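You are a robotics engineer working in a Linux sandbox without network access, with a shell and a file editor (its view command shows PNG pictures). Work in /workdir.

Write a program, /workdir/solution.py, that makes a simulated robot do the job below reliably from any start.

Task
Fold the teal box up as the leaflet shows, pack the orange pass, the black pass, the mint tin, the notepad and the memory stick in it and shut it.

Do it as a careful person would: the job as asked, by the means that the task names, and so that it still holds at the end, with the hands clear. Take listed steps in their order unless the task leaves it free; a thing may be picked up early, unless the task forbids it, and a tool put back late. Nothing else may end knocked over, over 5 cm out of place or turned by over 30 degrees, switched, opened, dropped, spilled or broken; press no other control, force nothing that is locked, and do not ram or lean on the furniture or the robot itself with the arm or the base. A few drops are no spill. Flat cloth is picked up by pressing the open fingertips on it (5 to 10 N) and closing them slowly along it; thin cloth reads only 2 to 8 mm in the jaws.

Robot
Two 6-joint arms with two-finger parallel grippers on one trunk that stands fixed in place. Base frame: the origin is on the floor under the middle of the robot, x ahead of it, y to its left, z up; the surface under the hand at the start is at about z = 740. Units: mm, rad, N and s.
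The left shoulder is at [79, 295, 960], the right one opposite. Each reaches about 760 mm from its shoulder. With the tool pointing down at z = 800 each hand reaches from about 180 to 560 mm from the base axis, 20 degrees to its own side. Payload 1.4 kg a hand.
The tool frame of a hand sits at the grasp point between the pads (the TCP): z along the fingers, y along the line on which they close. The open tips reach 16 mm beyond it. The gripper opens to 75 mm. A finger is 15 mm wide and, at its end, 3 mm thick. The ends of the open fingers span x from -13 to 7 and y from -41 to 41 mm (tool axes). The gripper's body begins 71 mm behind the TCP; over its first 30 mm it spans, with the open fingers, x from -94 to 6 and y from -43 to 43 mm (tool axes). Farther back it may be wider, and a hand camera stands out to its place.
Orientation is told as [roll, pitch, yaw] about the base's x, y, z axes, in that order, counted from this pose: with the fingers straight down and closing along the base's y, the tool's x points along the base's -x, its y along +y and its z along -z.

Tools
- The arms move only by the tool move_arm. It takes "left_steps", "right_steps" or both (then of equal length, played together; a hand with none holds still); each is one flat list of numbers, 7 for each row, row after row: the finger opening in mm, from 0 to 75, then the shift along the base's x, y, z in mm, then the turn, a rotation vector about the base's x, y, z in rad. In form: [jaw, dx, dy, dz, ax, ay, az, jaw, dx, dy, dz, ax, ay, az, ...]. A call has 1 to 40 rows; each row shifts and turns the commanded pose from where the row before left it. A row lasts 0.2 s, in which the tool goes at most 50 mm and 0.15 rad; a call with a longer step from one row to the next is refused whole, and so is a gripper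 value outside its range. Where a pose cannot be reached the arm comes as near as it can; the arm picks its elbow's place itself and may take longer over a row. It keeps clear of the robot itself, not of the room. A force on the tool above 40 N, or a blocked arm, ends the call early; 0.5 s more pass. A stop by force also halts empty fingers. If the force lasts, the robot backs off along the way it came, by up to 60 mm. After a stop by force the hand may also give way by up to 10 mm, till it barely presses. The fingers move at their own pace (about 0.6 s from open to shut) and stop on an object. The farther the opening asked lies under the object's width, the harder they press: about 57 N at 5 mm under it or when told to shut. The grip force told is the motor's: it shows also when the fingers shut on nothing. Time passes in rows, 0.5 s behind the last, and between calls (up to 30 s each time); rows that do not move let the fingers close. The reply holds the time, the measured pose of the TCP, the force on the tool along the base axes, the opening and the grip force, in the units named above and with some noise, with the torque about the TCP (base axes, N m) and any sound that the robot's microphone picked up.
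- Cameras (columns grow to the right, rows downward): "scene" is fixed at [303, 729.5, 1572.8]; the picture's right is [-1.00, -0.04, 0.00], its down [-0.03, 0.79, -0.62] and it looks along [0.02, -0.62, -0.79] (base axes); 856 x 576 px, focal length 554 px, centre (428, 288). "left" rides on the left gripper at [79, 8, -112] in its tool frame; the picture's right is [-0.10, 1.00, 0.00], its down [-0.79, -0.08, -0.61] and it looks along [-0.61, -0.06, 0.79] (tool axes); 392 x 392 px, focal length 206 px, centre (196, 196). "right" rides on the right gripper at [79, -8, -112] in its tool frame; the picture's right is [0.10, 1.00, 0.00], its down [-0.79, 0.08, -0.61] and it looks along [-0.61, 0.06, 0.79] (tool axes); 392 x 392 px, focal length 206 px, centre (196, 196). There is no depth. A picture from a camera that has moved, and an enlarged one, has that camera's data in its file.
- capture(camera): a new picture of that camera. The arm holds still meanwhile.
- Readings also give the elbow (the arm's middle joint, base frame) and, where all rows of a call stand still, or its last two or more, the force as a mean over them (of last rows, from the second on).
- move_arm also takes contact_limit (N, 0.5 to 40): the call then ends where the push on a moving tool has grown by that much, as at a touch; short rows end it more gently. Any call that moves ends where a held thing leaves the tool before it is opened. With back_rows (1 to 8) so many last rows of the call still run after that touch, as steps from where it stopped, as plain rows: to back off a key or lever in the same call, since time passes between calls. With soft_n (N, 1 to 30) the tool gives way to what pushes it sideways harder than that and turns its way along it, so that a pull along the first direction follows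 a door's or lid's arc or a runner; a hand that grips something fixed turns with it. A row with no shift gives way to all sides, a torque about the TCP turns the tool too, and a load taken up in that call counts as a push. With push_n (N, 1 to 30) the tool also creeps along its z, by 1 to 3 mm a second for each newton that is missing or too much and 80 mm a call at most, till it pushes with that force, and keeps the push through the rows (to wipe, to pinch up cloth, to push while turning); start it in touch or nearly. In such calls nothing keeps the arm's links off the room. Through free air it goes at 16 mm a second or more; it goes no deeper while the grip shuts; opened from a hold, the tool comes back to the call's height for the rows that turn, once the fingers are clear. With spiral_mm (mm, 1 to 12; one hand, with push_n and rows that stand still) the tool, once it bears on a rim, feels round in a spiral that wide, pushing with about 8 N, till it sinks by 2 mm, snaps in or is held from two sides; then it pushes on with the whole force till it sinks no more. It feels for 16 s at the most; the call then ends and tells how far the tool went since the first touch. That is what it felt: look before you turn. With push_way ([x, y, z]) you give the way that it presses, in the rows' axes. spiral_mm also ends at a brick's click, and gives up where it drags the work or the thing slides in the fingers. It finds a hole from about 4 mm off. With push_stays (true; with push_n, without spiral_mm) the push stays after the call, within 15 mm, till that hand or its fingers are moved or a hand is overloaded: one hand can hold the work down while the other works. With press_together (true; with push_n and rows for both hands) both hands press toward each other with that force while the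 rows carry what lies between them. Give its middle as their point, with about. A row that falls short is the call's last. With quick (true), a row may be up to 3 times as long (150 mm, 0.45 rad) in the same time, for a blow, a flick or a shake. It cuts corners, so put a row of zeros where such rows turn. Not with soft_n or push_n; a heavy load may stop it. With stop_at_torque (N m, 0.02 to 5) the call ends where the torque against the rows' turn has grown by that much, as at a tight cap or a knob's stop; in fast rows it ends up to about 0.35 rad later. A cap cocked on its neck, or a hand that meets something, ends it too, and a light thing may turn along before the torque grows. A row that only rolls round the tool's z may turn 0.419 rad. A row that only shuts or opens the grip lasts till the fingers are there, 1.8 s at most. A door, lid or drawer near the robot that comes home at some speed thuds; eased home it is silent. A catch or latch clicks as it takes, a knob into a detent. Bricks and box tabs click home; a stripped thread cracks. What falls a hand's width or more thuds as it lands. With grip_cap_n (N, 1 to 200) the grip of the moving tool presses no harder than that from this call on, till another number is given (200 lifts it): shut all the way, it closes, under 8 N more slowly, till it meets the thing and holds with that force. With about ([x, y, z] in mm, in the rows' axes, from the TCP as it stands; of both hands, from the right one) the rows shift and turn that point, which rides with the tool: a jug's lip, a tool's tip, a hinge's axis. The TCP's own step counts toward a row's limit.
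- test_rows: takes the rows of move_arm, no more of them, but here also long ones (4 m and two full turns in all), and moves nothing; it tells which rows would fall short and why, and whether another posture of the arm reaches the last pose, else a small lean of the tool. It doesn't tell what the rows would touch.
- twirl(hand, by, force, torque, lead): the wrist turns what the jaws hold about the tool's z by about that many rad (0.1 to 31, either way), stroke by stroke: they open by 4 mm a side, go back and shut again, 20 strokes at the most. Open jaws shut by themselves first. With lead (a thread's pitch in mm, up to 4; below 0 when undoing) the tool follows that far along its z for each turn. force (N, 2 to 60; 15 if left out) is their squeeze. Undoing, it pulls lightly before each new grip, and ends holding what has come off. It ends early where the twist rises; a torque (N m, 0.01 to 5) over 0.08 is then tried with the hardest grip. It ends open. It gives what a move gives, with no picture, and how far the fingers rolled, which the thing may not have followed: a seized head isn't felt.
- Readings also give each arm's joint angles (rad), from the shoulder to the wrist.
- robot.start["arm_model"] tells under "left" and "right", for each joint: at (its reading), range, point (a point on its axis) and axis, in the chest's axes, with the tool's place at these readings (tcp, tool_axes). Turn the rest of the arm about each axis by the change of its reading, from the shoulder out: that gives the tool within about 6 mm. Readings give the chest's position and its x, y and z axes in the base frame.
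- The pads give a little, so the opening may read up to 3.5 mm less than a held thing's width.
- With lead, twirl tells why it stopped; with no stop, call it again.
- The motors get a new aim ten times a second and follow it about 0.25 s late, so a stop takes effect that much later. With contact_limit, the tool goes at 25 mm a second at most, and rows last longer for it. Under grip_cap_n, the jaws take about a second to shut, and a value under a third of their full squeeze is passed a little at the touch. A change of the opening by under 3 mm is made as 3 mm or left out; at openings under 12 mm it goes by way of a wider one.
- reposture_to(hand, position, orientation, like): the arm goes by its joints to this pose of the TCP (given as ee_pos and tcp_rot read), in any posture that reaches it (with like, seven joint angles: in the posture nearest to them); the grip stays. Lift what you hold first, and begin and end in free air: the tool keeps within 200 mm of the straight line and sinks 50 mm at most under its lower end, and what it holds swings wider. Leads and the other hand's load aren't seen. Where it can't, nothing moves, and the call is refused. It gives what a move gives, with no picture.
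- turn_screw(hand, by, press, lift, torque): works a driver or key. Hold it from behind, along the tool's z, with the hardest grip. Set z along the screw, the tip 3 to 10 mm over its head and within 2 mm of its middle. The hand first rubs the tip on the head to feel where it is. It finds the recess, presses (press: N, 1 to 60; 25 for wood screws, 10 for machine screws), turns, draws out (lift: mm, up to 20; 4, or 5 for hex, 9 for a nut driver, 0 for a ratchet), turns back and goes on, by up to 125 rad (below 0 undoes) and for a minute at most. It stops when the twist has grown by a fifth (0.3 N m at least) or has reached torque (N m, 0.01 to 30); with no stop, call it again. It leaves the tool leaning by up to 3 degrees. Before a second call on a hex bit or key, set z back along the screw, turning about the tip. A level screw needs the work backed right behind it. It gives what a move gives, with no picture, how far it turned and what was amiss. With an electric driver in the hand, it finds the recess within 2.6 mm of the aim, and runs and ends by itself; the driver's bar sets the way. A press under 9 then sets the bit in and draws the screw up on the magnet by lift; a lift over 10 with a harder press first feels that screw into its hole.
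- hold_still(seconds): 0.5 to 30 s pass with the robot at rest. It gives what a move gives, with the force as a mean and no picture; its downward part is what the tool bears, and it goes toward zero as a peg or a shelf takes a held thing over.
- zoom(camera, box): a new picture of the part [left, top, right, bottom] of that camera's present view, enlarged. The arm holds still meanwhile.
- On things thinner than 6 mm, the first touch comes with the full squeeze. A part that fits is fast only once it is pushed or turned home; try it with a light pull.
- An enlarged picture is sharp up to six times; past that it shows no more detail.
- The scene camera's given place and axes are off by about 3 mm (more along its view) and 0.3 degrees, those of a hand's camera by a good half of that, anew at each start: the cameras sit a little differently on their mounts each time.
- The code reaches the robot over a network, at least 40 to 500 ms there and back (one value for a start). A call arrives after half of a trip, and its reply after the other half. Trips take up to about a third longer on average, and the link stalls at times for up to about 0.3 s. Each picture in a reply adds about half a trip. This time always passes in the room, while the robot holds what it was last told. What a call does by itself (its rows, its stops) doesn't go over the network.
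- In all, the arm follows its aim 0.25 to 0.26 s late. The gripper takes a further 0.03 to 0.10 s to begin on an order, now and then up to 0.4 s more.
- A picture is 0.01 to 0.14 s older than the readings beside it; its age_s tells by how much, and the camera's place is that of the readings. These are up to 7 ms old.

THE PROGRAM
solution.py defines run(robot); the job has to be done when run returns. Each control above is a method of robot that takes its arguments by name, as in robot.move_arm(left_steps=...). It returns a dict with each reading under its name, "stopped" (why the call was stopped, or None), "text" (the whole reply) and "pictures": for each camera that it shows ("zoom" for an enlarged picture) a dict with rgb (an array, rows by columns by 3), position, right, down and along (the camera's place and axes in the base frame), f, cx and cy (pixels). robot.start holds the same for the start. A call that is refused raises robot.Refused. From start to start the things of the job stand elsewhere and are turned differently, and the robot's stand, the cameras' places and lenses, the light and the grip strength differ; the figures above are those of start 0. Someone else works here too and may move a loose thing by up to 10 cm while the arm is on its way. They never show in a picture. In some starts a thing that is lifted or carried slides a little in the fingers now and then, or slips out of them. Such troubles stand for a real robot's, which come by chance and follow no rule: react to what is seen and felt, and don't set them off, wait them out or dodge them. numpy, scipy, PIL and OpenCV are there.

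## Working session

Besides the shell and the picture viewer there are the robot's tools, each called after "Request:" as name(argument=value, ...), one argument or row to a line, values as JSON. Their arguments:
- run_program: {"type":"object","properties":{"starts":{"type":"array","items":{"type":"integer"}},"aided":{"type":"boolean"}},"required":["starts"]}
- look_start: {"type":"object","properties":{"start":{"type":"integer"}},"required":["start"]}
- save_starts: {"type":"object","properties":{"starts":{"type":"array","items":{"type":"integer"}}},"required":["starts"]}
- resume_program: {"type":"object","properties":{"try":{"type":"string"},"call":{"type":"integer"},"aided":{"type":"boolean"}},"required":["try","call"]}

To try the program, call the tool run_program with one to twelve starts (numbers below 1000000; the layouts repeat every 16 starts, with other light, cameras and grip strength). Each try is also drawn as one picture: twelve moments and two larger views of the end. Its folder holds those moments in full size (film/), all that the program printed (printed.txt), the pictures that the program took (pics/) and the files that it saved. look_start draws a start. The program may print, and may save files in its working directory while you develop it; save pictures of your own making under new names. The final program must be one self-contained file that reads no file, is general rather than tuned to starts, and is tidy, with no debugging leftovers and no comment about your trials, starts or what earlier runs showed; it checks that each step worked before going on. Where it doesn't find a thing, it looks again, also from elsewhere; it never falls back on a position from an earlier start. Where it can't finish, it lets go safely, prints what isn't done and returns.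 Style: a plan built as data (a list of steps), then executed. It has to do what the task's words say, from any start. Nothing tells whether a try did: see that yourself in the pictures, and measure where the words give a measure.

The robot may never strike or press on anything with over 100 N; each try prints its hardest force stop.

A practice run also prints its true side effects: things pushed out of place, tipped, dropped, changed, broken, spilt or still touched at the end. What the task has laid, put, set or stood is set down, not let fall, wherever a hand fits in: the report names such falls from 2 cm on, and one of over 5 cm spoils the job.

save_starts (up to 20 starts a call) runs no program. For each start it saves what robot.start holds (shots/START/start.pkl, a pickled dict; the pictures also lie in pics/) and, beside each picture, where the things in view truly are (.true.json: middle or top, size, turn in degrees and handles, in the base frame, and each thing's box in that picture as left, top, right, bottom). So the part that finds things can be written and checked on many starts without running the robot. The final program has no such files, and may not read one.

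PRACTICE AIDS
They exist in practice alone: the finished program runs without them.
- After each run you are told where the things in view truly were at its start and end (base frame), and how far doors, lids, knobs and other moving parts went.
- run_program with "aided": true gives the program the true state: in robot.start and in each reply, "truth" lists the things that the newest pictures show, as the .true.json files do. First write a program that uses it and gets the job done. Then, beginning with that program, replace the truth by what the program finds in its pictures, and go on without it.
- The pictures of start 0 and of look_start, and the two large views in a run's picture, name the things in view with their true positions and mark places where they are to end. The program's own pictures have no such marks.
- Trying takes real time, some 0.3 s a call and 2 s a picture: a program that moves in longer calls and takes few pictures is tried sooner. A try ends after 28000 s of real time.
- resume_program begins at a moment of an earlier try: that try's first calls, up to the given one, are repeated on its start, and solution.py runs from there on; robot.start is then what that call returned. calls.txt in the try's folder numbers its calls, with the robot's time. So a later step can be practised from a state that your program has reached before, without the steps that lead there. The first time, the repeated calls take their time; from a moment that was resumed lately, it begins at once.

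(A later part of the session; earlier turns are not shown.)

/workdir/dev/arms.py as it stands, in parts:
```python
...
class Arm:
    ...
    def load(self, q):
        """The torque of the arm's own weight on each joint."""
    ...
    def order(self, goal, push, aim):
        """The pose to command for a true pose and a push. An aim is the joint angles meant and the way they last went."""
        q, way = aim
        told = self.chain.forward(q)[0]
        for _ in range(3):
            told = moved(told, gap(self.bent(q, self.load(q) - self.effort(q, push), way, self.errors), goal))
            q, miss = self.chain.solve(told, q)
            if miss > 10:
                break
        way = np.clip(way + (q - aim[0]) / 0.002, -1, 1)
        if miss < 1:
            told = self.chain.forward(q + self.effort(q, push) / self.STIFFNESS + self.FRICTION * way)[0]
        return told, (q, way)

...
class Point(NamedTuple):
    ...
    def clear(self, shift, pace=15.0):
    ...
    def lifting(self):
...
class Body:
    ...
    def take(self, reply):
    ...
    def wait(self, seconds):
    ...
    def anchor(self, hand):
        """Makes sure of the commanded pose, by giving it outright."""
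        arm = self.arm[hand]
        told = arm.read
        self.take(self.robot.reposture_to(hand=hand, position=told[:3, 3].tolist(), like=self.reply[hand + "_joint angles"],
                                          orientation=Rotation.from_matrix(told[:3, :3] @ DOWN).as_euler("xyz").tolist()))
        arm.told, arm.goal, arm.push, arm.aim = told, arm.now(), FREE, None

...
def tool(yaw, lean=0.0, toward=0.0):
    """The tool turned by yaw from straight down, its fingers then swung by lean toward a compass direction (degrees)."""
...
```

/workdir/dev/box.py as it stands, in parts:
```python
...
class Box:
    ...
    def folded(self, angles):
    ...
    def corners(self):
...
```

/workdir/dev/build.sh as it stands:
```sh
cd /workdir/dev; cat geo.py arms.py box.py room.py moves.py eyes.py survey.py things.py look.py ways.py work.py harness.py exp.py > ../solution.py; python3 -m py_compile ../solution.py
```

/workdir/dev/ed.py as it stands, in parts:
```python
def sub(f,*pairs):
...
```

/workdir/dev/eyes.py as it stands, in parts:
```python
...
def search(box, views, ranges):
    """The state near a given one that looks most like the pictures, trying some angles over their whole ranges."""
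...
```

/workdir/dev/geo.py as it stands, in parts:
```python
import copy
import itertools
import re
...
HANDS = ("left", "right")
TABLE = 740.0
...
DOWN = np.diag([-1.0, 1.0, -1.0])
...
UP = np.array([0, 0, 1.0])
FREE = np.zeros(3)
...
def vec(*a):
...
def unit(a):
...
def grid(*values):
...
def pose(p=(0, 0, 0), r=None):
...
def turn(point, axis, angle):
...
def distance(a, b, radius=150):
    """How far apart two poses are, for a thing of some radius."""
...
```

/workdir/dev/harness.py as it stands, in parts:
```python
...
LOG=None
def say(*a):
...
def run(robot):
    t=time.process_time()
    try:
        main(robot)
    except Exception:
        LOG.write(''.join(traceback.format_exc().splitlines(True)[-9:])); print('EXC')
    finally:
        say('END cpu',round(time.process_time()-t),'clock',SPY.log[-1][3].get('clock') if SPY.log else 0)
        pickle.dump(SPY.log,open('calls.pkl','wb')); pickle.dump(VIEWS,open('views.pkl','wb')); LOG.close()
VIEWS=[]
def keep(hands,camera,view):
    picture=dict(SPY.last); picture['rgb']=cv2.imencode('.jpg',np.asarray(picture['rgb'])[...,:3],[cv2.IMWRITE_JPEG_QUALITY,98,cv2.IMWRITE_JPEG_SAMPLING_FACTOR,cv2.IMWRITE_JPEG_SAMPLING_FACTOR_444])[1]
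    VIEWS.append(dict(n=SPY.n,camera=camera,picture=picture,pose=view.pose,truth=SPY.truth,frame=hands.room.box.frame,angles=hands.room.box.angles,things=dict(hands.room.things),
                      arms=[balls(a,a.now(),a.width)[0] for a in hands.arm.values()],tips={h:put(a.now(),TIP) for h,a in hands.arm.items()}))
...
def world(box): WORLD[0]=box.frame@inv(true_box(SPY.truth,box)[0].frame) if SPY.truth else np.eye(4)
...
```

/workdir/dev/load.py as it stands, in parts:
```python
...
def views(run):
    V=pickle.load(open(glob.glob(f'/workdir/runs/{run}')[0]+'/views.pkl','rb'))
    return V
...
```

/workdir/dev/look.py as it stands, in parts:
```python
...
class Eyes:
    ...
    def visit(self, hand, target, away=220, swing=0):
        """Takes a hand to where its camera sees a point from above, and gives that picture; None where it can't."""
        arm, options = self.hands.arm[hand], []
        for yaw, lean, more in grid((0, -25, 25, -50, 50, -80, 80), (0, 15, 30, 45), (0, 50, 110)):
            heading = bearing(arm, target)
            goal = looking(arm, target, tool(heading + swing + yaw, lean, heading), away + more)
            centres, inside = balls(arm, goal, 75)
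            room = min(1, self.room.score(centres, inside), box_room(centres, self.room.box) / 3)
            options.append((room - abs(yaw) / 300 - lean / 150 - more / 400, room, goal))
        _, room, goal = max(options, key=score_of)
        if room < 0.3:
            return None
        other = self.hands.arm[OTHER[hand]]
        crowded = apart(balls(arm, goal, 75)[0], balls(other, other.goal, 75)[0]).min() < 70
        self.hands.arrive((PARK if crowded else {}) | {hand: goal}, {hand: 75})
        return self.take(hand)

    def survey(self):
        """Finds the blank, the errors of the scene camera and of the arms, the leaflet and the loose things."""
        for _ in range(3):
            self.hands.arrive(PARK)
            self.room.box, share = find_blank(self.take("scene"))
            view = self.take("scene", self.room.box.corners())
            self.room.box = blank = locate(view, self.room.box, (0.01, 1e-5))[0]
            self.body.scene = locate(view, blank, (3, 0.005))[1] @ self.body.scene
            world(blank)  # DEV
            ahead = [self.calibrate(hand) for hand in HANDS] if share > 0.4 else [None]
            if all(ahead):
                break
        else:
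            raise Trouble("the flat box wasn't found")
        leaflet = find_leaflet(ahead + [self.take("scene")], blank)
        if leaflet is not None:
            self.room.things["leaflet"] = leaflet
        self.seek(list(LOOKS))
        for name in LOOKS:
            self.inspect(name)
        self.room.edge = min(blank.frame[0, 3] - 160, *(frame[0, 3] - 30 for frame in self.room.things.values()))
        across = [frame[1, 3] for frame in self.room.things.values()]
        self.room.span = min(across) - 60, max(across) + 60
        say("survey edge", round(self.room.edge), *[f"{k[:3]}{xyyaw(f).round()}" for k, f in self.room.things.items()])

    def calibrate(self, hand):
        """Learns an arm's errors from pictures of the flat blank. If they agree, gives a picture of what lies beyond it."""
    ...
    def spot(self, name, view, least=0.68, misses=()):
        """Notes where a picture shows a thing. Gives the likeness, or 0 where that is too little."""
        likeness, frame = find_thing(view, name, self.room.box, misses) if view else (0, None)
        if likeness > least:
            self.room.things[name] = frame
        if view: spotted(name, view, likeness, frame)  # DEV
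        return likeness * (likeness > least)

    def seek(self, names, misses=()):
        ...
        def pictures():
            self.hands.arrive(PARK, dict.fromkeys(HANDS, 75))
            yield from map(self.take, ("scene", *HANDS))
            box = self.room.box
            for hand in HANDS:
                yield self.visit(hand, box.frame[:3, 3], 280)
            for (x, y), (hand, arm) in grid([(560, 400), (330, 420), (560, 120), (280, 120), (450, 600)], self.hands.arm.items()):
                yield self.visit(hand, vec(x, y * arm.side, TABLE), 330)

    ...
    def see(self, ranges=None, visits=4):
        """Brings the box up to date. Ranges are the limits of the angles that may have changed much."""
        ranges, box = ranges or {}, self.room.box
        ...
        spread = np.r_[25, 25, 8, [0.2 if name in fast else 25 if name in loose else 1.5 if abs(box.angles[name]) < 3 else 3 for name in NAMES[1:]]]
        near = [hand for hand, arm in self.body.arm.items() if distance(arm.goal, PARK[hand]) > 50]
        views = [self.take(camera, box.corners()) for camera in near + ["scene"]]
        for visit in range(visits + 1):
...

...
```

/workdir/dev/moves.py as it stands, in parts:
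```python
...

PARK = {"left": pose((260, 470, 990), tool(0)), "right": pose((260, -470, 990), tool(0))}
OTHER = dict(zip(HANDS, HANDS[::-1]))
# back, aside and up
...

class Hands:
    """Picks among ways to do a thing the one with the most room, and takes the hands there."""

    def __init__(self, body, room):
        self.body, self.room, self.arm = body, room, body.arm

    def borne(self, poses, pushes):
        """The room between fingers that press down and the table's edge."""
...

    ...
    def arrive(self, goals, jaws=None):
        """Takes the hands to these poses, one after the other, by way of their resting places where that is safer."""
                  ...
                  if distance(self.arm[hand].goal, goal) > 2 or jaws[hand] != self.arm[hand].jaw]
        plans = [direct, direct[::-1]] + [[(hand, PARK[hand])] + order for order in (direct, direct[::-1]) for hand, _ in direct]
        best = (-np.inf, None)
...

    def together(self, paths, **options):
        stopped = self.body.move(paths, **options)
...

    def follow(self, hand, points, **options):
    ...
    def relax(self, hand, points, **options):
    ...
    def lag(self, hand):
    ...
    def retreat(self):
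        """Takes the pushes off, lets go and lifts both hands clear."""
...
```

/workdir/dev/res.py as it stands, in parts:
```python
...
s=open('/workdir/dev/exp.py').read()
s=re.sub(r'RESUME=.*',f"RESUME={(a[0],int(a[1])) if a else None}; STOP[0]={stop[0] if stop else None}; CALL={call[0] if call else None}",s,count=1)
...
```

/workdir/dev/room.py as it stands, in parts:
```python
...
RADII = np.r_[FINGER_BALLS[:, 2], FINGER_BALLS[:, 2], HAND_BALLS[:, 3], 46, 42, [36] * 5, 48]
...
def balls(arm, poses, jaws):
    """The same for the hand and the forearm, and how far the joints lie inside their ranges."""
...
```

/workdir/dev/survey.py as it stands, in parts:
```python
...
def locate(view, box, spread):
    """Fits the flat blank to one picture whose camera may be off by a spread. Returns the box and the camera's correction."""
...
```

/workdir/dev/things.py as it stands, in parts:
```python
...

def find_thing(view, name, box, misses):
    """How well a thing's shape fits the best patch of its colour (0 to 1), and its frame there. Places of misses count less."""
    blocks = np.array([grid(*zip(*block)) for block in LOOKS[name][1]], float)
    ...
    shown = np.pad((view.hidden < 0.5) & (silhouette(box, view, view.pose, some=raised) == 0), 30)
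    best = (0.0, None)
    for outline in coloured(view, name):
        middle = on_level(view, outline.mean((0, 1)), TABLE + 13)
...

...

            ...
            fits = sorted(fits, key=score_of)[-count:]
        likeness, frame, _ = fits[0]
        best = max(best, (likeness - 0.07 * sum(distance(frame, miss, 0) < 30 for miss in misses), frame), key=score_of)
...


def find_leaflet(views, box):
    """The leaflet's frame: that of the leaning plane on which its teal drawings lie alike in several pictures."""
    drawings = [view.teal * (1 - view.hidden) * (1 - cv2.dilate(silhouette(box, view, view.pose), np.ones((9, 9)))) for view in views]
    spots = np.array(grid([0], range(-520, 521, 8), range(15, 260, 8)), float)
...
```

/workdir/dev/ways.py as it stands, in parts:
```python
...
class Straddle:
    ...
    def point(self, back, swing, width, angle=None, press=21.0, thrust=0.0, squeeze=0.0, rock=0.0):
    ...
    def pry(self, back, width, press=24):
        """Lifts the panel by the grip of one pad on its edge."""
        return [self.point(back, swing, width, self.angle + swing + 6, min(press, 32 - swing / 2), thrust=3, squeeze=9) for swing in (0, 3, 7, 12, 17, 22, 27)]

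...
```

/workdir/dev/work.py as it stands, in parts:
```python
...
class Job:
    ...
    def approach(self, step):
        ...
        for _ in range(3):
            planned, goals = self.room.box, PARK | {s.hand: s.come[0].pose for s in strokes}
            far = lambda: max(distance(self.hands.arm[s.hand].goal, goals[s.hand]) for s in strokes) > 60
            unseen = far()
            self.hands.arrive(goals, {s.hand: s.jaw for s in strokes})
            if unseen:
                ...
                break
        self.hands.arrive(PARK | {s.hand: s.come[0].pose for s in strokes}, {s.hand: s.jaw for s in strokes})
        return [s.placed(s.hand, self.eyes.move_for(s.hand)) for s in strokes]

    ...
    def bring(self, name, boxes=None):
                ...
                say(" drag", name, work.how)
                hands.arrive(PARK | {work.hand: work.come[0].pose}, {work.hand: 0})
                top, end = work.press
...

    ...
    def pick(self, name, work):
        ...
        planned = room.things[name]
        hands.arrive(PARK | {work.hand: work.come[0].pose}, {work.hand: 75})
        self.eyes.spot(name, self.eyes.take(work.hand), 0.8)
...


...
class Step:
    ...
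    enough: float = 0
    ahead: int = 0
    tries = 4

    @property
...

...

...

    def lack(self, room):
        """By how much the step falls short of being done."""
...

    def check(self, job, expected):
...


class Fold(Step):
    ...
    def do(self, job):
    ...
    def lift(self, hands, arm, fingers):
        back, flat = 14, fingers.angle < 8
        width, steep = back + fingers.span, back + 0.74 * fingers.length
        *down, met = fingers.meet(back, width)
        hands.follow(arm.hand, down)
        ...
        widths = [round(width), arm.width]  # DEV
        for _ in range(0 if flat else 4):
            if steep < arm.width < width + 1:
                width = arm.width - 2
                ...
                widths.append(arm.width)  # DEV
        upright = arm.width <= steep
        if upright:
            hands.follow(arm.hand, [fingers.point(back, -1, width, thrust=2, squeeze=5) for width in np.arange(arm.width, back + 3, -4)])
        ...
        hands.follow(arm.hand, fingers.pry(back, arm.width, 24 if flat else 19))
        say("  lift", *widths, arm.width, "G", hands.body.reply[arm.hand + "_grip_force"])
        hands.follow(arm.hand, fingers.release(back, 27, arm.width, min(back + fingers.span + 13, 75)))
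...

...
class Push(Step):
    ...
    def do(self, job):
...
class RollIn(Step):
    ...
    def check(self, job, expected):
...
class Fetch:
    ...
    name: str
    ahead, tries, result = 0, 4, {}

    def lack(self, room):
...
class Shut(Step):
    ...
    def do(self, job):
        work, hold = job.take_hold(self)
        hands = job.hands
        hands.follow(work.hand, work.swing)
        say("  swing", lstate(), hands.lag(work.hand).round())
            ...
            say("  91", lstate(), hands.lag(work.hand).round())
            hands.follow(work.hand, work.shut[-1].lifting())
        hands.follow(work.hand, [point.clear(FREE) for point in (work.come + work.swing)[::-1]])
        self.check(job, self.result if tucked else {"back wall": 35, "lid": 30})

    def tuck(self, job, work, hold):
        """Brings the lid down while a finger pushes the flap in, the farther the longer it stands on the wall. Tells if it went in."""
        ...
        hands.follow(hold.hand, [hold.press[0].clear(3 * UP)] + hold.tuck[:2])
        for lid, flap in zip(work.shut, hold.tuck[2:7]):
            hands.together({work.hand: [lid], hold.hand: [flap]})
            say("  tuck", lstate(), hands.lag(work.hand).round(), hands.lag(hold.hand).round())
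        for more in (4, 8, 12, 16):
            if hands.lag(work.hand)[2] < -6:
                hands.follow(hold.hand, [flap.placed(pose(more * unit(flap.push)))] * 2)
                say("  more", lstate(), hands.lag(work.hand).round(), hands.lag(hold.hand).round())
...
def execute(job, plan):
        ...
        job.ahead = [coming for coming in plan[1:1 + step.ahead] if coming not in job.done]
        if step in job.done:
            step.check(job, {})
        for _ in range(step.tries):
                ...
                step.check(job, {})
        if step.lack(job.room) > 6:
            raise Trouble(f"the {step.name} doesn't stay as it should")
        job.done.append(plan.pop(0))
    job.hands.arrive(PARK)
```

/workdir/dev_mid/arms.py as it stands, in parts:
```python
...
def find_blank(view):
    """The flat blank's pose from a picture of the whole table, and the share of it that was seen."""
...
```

```bash
cd /workdir/dev; du -sh ../runs ../shots; p(){ echo "== $1"; sed -n "/STEP $2 /,/STEP $3 /p" ../runs/089_start$1/log.txt | grep -v "stand\|lift\|settle" | cut -c1-110 | head -${4:-30}; }; p 63 7 8 12; p 70 27 28; p 78 26 27; p 56 27 28; p 68 31 32; p 74 32 33; grep "spot ora" ../runs/089_start68/log.txt | tail -12 | head -8;  grep "spot bla" ../runs/089_start74/log.txt | tail -14 | head -7
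```

```text
8.9G	../runs
122M	../shots
== 63
[124] STEP 7 Fold left side t 222 cpu 28
[126]   spot bla r 0.94 487,-364,-115 e0,1 z748
[126]  carry black pass right 21 lean 0.0 [ 470. -509. -134.]
[129]   spot bla r 0.95 486,-363,-115 e-1,2 z748
[131]   grip 20.5 [-1. -0. -2.]
[132] LEFT 10 15
[137] TROUBLE the black pass slipped out
[145]  see rs 277/325 337,-107,-17 e0,0,0 r0,0,0 Ls2~2
[147]   spot bla r 0.94 491,-411,-120 e0,1 z748
[147]  carry black pass right 21 lean 0.0 [ 470. -509. -133.]
[150]   spot bla r 0.95 490,-410,-121 e-1,2 z748
[152]   grip 20.3 [-0. -2. -3.]
== 70
[840] STEP 27 Pack black pass t 1645 cpu 136
[842]   spot bla r 0.93 549,-316,-95 e1,0 z748
[842]  carry black pass right 21 lean 12.0 [440. -56. 160.]
[844]   spot bla r 0.93 547,-316,-98 e-1,0 z748
[846]   grip 20.4 [-1.  1. -2.]
[847] LEFT 7 25
[852]  see rs 260/315 395,-17,-20 e2,0,0 r0,0,0
[854] TROUBLE the black pass slipped out
[862]  see rs 265/324 396,-18,-20 e2,-1,0 r0,0,0
[864]   spot bla r 0.93 548,-316,-96 e-1,1 z748
[865]   spot bla r 0.93 548,-318,-97 e-1,-1 z748
[865]  carry black pass right 21 lean 12.0 [440. -57. 160.]
[868]   spot bla r 0.93 548,-316,-97 e-1,1 z748
[870]   grip 20.3 [-1. -1. -2.]
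[873]  see rs 248/310 395,-17,-20 e2,0,0 r0,0,0
[878]   spot bla r 0.94 436,-57,160 e1,0 z751
[878] STEP 28 Pack mint tin t 1710 cpu 141
== 78
[706] STEP 26 Pack orange pass t 1634 cpu 127
[708]   spot ora r 0.82 337,-229,10 e0,1 z748
[708]  carry orange pass right 21 lean 12.0 [277. -33. -16.]
[711]   spot ora r 0.81 337,-230,10 e0,-1 z748
[713]   grip 20.8 [ 5. -0. -3.]
[714] LEFT 10 22
[719]  see rs 139/165 337,-28,-16 e2,-2,0 r-2,-2,0
[721] TROUBLE the orange pass slipped out
[729]  see rs 134/166 337,-28,-16 e2,-2,0 r-1,-2,1
[731]   spot ora r 0.82 321,-185,6 e1,1 z748
[733]   spot ora r 0.86 322,-187,5 e1,-1 z748
[733]  carry orange pass right 21 lean 0.0 [278. -33. -16.]
[736]   spot ora r 0.82 322,-185,5 e1,0 z748
[738]   grip 20.5 [ 3.  1. -2.]
[741]  see rs 159/191 336,-28,-16 e1,-1,0 r0,-2,1
[746]   spot ora r 0.82 283,-30,-17 e2,1 z751
[746] STEP 27 Pack black pass t 1711 cpu 130
== 56
[668] STEP 27 Pack black pass t 1266 cpu 110
[670]   spot bla r 0.91 527,-490,80 e4,2 z748
[670]  carry black pass right 21 lean 24.0 [ 395. -572.   64.]
[672]   spot bla r 0.92 523,-491,80 e0,1 z748
[674]   grip 20.2 [ 1.  4. -4.]
[680]   spot bla r 0.95 393,-568,64 e0,0 z748
[682]   spot bla r 0.94 395,-569,64 e3,0 z748
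[682]  carry black pass right 21 lean 12.0 [431. -74.  -8.]
[684]   spot bla r 0.94 394,-569,66 e1,-1 z748
[686]   grip 20.2 [ 0.  2. -2.]
[689]  see rs 261/303 379,-46,-8 e2,0,0 r1,0,2
[694]   spot bla r 0.94 434,-73,-9 e3,-4 z751
[694] STEP 28 Pack mint tin t 1327 cpu 114
== 68
[922] STEP 31 Pack orange pass t 1967 cpu 142
[924]  see rs 145/229 400,-24,-24 e5,-2,0 r3,-1,2
[926]   spot ora r 0.92 337,-15,-21 e1,0 z751
[928]   spot ora r 0.92 337,-15,-22 e2,0 z751
[928]  carry orange pass left 21 lean 0.0 [336. -18. -24.]
[931]   spot ora l 0.83 337,-17,-21 e2,-1 z751
[933]   grip 20.6 [ 6. -2. -3.]
[936]  see ls 188/282 400,-23,-24 e4,-1,0 l3,-1,1
[941]   spot bla l 0.68 400,-45,-176 e-40,13 z751
[941]   spot min l 0.58 386,44,-26 e2,-1 z752
[941]   spot mem l 0.84 393,-38,-113 e7,-3 z752
[941]   spot ora l 0.83 339,-17,-25 e1,-1 z751
[941] STEP 32 Pack black pass t 2001 cpu 144
== 74
[764] STEP 32 Pack black pass t 1691 cpu 126
[766]  see ls 100/237 361,95,179 e6,0,0 l4,0,2 B9~0(15)
[768]  see lsl 180/357 360,95,179 e5,0,0 l3,0,2 l3,0,2 B9~0(15)
[770]   spot bla l 0.69 308,113,-114 e9,-8 z751
[772]   spot bla l 0.66 301,114,178 e1,-7 z751
[774]   spot bla l 0.73 307,106,-91 e8,-16 z751
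[776]   spot bla l 0.74 307,107,-92 e8,-15 z751
[778]   spot bla l 0.8 301,120,-2 e2,-2 z751
[778]  carry black pass left 21 lean 0.0 [300. 117.  -1.]
[780]   spot bla l 0.73 300,114,178 e1,-8 z751
[782]   grip 20.6 [ 2. -1. -1.]
[785]  see ls 162/295 361,95,179 e6,0,0 l4,0,1 B9~0(15)
[790]   spot ora l 0.86 420,116,178 e3,1 z751
[790]   spot not l 0.86 320,44,-179 e5,-2 z752
[790]   spot mem l 0.81 356,107,-94 e4,-1 z752
[790]   spot bla l 0.7 298,119,-1 e2,-1 z751
[792]   spot bla l 0.67 167,102,138 e-129,-18 z751
[794]   spot bla s 0.77 297,119,-5 e1,-1 z751
[796]   spot bla l 0.73 298,117,0 e2,-3 z751
[798]   spot bla l 0.66 214,94,-90 e-82,-26 z751
[800]   spot bla l 0.71 297,117,0 e1,-3 z751
[800]  carry black pass left 21 lean 0.0 [302. 117.  -1.]
[802]   spot bla l 0.74 297,118,1 e1,-2 z751
[804]   grip 20.6 [ 2.  0. -1.]
[807]  see ls 164/298 361,95,179 e6,0,0 l4,0,1 B9~0(15)
[812]   spot ora l 0.86 420,115,180 e3,0 z751
[812]   spot not l 0.87 319,45,179 e4,-1 z752
[812]   spot mem l 0.72 354,107,-89 e2,-1 z752
[812]   spot bla l 0.73 302,121,-1 e2,0 z751
[812] STEP 33 Pack mint tin t 1772 cpu 134
[89]   spot ora r 0.8 417,-330,52 e2,-1 z748
[92]   spot ora r 0.83 417,-328,50 e2,1 z748
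[100]   spot ora r 0.81 419,-433,0 e2,2 z748
[834]   spot ora r 0.83 418,-436,0 e1,-1 z748
[837]   spot ora r 0.84 419,-436,0 e2,-2 z748
[847]   spot ora r 0.81 341,-16,-25 e1,-3 z751
[877]   spot ora l 0.9 341,-14,-24 e-1,0 z753
[906]   spot ora l 0.68 334,-18,-21 e-1,-2 z751
[770]   spot bla l 0.69 308,113,-114 e9,-8 z751
[772]   spot bla l 0.66 301,114,178 e1,-7 z751
[774]   spot bla l 0.73 307,106,-91 e8,-16 z751
[776]   spot bla l 0.74 307,107,-92 e8,-15 z751
[778]   spot bla l 0.8 301,120,-2 e2,-2 z751
[780]   spot bla l 0.73 300,114,178 e1,-8 z751
[790]   spot bla l 0.7 298,119,-1 e2,-1 z751
```

```bash
cd /workdir/runs; for d in 0[0-6]* 07[0-24-9]* 08[0-3]*; do rm -f $d/views.pkl $d/ck_*.pkl $d/calls.pkl; done 2>/dev/null; du -sh .; cd ../dev; cp -r /workdir/dev /workdir/dev_089; python - <<'E'
from ed import sub
import re
sub('geo.py','import copy\n','import contextlib\nimport copy\n')
sub('arms.py','''        self.take(self.robot.reposture_to(hand=hand, position=told[:3, 3].tolist(), like=self.reply[hand + "_joint angles"],
                                          orientation=Rotation.from_matrix(told[:3, :3] @ DOWN).as_euler("xyz").tolist()))
''','''        with contextlib.suppress(self.robot.Refused):
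            self.take(self.robot.reposture_to(hand=hand, position=told[:3, 3].tolist(), like=self.reply[hand + "_joint angles"],
                                              orientation=Rotation.from_matrix(told[:3, :3] @ DOWN).as_euler("xyz").tolist()))
''')
sub('moves.py','''PARK = {"left": pose((260, 470, 990), tool(0)), "right": pose((260, -470, 990), tool(0))}
''','',
'''class Hands:
    """Picks among''','''def resting_place(arm, eye):
    """The pose aside from the work at which an arm hides least of the table from an eye."""
    def hidden(place):
        misses = np.linalg.norm(np.cross((balls(arm, place, 75)[0] - eye)[:, None], rays), axis=-1)
        return round((misses < RADII[:, None]).any(0).mean(), 1)

    rays = unit(vec(*grid(range(200, 650, 30), range(-350, 351, 30), [TABLE])) - eye)
    aside = pose((260, 470 * arm.side, 990), tool(0))
    return min((turn(vec(60, 300 * arm.side, 0), UP, swing * arm.side) @ aside for swing in (0, 0.35, 0.7)), key=hidden)


class Hands:
    """Picks among''',
'''        self.body, self.room, self.arm = body, room, body.arm
''','''        self.body, self.room, self.arm = body, room, body.arm
        self.park = {hand: resting_place(arm, body.robot.start["pictures"]["scene"]["position"]) for hand, arm in self.arm.items()}
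''','[[(hand, PARK[hand])]','[[(hand, self.park[hand])]',
'''    def together(self, paths''','''    def only(self, goals=None, jaws=None):
        """Takes some hands to these poses, and the others to their resting places."""
        self.arrive(self.park | (goals or {}), jaws)

    def together(self, paths''')
sub('work.py','''            planned, goals = self.room.box, PARK | {s.hand''','''            planned, goals = self.room.box, {s.hand''',
'''            self.hands.arrive(goals, {s.hand''','''            self.hands.only(goals, {s.hand''',
'self.hands.arrive(PARK | {s.hand: s.come','self.hands.only({s.hand: s.come',
'hands.arrive(PARK | {work.hand: work.come[0].pose}, {work.hand: 0})','hands.only({work.hand: work.come[0].pose}, {work.hand: 0})',
'hands.arrive(PARK | {work.hand: work.come[0].pose}, {work.hand: 75})','hands.only({work.hand: work.come[0].pose}, {work.hand: 75})',
'job.hands.arrive(PARK)','job.hands.only()',
('''        if step in job.done:
            step.check''','''        if step.lack(job.room) > 6'''),'''        doubtful = step in job.done
        for _ in range(step.tries):
            try:
                if doubtful:
                    step.check(job, {})
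                if step.lack(job.room) <= 0:
                    break
                doubtful = False
                step.do(job)
            except Trouble:
                say("TROUBLE", sys.exc_info()[1])
                doubtful = True
                job.failed += job.chosen
                job.hands.retreat()
''',
'''    ahead: int = 0
    tries = 4
''','''    ahead: int = 0
    tries = 6
''',
'''    ahead, tries, result = 0, 4, {}''','''    ahead, tries, result = 0, 5, {}''',
# lift
'''        width, steep = back + fingers.span, back + 0.74 * fingers.length
''','''        width = back + fingers.span
''','''        for _ in range(0 if flat else 4):
            if steep < arm.width < width + 1:''','''        for _ in range(0 if flat else 5):
            if back + 0.6 * fingers.length < arm.width < width + 1:''','''        upright = arm.width <= steep
''','''        upright = arm.width <= back + 0.74 * fingers.length
''','''        say("  lift", *widths''','''        if arm.squeeze > 3:
            hands.body.wait(5)
        say("  lift", *widths''',
# tuck
'''        for lid, flap in zip(work.shut, hold.tuck[2:7]):
            hands.together({work.hand: [lid], hold.hand: [flap]})
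''','''        for lid, flap in zip(work.shut, hold.tuck[2:7]):
            hands.together({work.hand: [lid], hold.hand: [flap]})
            if hands.lag(work.hand)[2] < -1 and lid.box.angles["lid"] < 74:
                arm.trim[2] = max(arm.trim[2] + hands.lag(work.hand)[2] - 1, -12)
                hands.follow(work.hand, [lid])
''','''        hands = job.hands
        job.room.box = job.room.box.folded({"back wall": 90''','''        hands, arm = job.hands, job.hands.arm[work.hand]
        job.room.box = job.room.box.folded({"back wall": 90''',
'''        hands.follow(work.hand, [point.clear(FREE) for point in (work.come + work.swing)[::-1]])
''','''        hands.relax(work.hand, [point.clear(FREE) for point in (work.come + work.swing)[::-1]])
''','''            hands.follow(work.hand, work.shut[-1].lifting())''','''            hands.relax(work.hand, work.shut[-1].lifting())''')
sub('ways.py','for swing in (0, 3, 7, 12, 17, 22, 27)]','for swing in range(0, 28, 3)]')
sub('things.py','''def find_thing(view, name, box, misses):
    """How well a thing's shape fits the best patch of its colour (0 to 1), and its frame there. Places of misses count less."""''',
'''def candidates(view, name, box):
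    """For each patch of a thing's colour, how well the thing's shape fits it (0 to 1) and its frame there."""''',
'''    best = (0.0, None)
    for outline in coloured''','''    for outline in coloured''',
('''        likeness, frame, _ = fits[0]''','''

def find_leaflet'''),'''        yield fits[0][:2]
''')
sub('look.py','self.hands.arrive((PARK if crowded else {}) | {hand: goal}, {hand: 75})','(self.hands.only if crowded else self.hands.arrive)({hand: goal}, {hand: 75})',
('''        for _ in range(3):
            self.hands.arrive(PARK)''','''            if all(ahead):'''),'''        for camera in ("scene", *HANDS) * 2:
            self.hands.only()
            view = self.take(camera) if camera == "scene" else self.visit(camera, vec(400, 0, TABLE), 400)
            blank, share = find_blank(view) if view else (None, 0)
            if share < 0.25:
                continue
            self.room.box = blank
            self.hands.only()
            view = self.take("scene", blank.corners())
            self.room.box = blank = locate(view, blank if camera == "scene" else search(blank, [view], {}), (0.01, 1e-5))[0]
            self.body.scene = locate(view, blank, (3, 0.005))[1] @ self.body.scene
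            world(blank)  # DEV
            ahead = [self.calibrate(hand) for hand in HANDS]
''',
'''        self.hands.arrive(PARK)
        return view''','''        self.hands.only()
        return view''',
('''        """Notes where a picture shows a thing.''','''        if likeness > least:'''),'''        """Notes where a picture shows a thing; places of misses count less. Gives the likeness, or 0 where that is too little.
        Among the box's shadows, a poor match can only confirm the place at which the thing was laid."""
        known, options = self.room.things.get(name), [(0, None)]
        for likeness, frame in candidates(view, name, self.room.box) if view else ():
            if likeness > 0.8 or name not in self.room.laid or min(frame[2, 3], known[2, 3]) == TABLE:
                options.append((likeness - 0.07 * sum(distance(frame, miss, 0) < 30 for miss in misses), frame))
            elif distance(frame, known, 0) < 25:
                options.append((likeness + 0.15, known))
        likeness, frame = max(options, key=score_of)
''','self.hands.arrive(PARK, dict.fromkeys(HANDS, 75))','self.hands.only(jaws=dict.fromkeys(HANDS, 75))','distance(arm.goal, PARK[hand])','distance(arm.goal, self.hands.park[hand])')
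sub('harness.py',"pickle.dump(VIEWS,open('views.pkl','wb')); LOG.close()","[pickle.dump(VIEWS[k:k+60],open(f'views{k//60:02d}.pkl','wb')) for k in range(0,len(VIEWS),60)]; LOG.close()",'IMWRITE_JPEG_QUALITY,98','IMWRITE_JPEG_QUALITY,95')
sub('load.py',"""    V=pickle.load(open(glob.glob(f'/workdir/runs/{run}')[0]+'/views.pkl','rb'))""","""    V=[v for f in sorted(glob.glob(glob.glob(f'/workdir/runs/{run}')[0]+'/views*.pkl')) for v in pickle.load(open(f,'rb'))]""")
E
grep -n "PARK\|find_thing" geo.py arms.py box.py room.py moves.py eyes.py survey.py things.py look.py ways.py work.py harness.py; python res.py
```

```text
2.7G	.
```

```bash
cd /workdir; ls dev; wc -l dev/*.py | tail -40
```

```text
arms.py
box.py
build.sh
calls.py
dry.py
ed.py
exp.py
exp_070_tuck.py
exp_base.py
eyes.py
fb.py
geo.py
harness.py
lay.py
lg.sh
load.py
look.py
maps.py
moves.py
pics.py
py
res.py
room.py
setmain.py
sm.py
survey.py
t.py
things.py
tools.py
tr.py
tx.py
vt.py
vw.py
ways.py
work.py
   226 dev/arms.py
    92 dev/box.py
    14 dev/calls.py
    39 dev/dry.py
     8 dev/ed.py
    12 dev/exp.py
    44 dev/exp_070_tuck.py
    12 dev/exp_base.py
   214 dev/eyes.py
     8 dev/fb.py
   180 dev/geo.py
   101 dev/harness.py
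    24 dev/lay.py
    18 dev/load.py
   190 dev/look.py
    14 dev/maps.py
   202 dev/moves.py
    13 dev/pics.py
     7 dev/res.py
   129 dev/room.py
     5 dev/setmain.py
    18 dev/sm.py
    93 dev/survey.py
    13 dev/t.py
    76 dev/things.py
    17 dev/tools.py
    12 dev/tr.py
     6 dev/tx.py
    52 dev/vt.py
    11 dev/vw.py
   174 dev/ways.py
   701 dev/work.py
  2725 total
```

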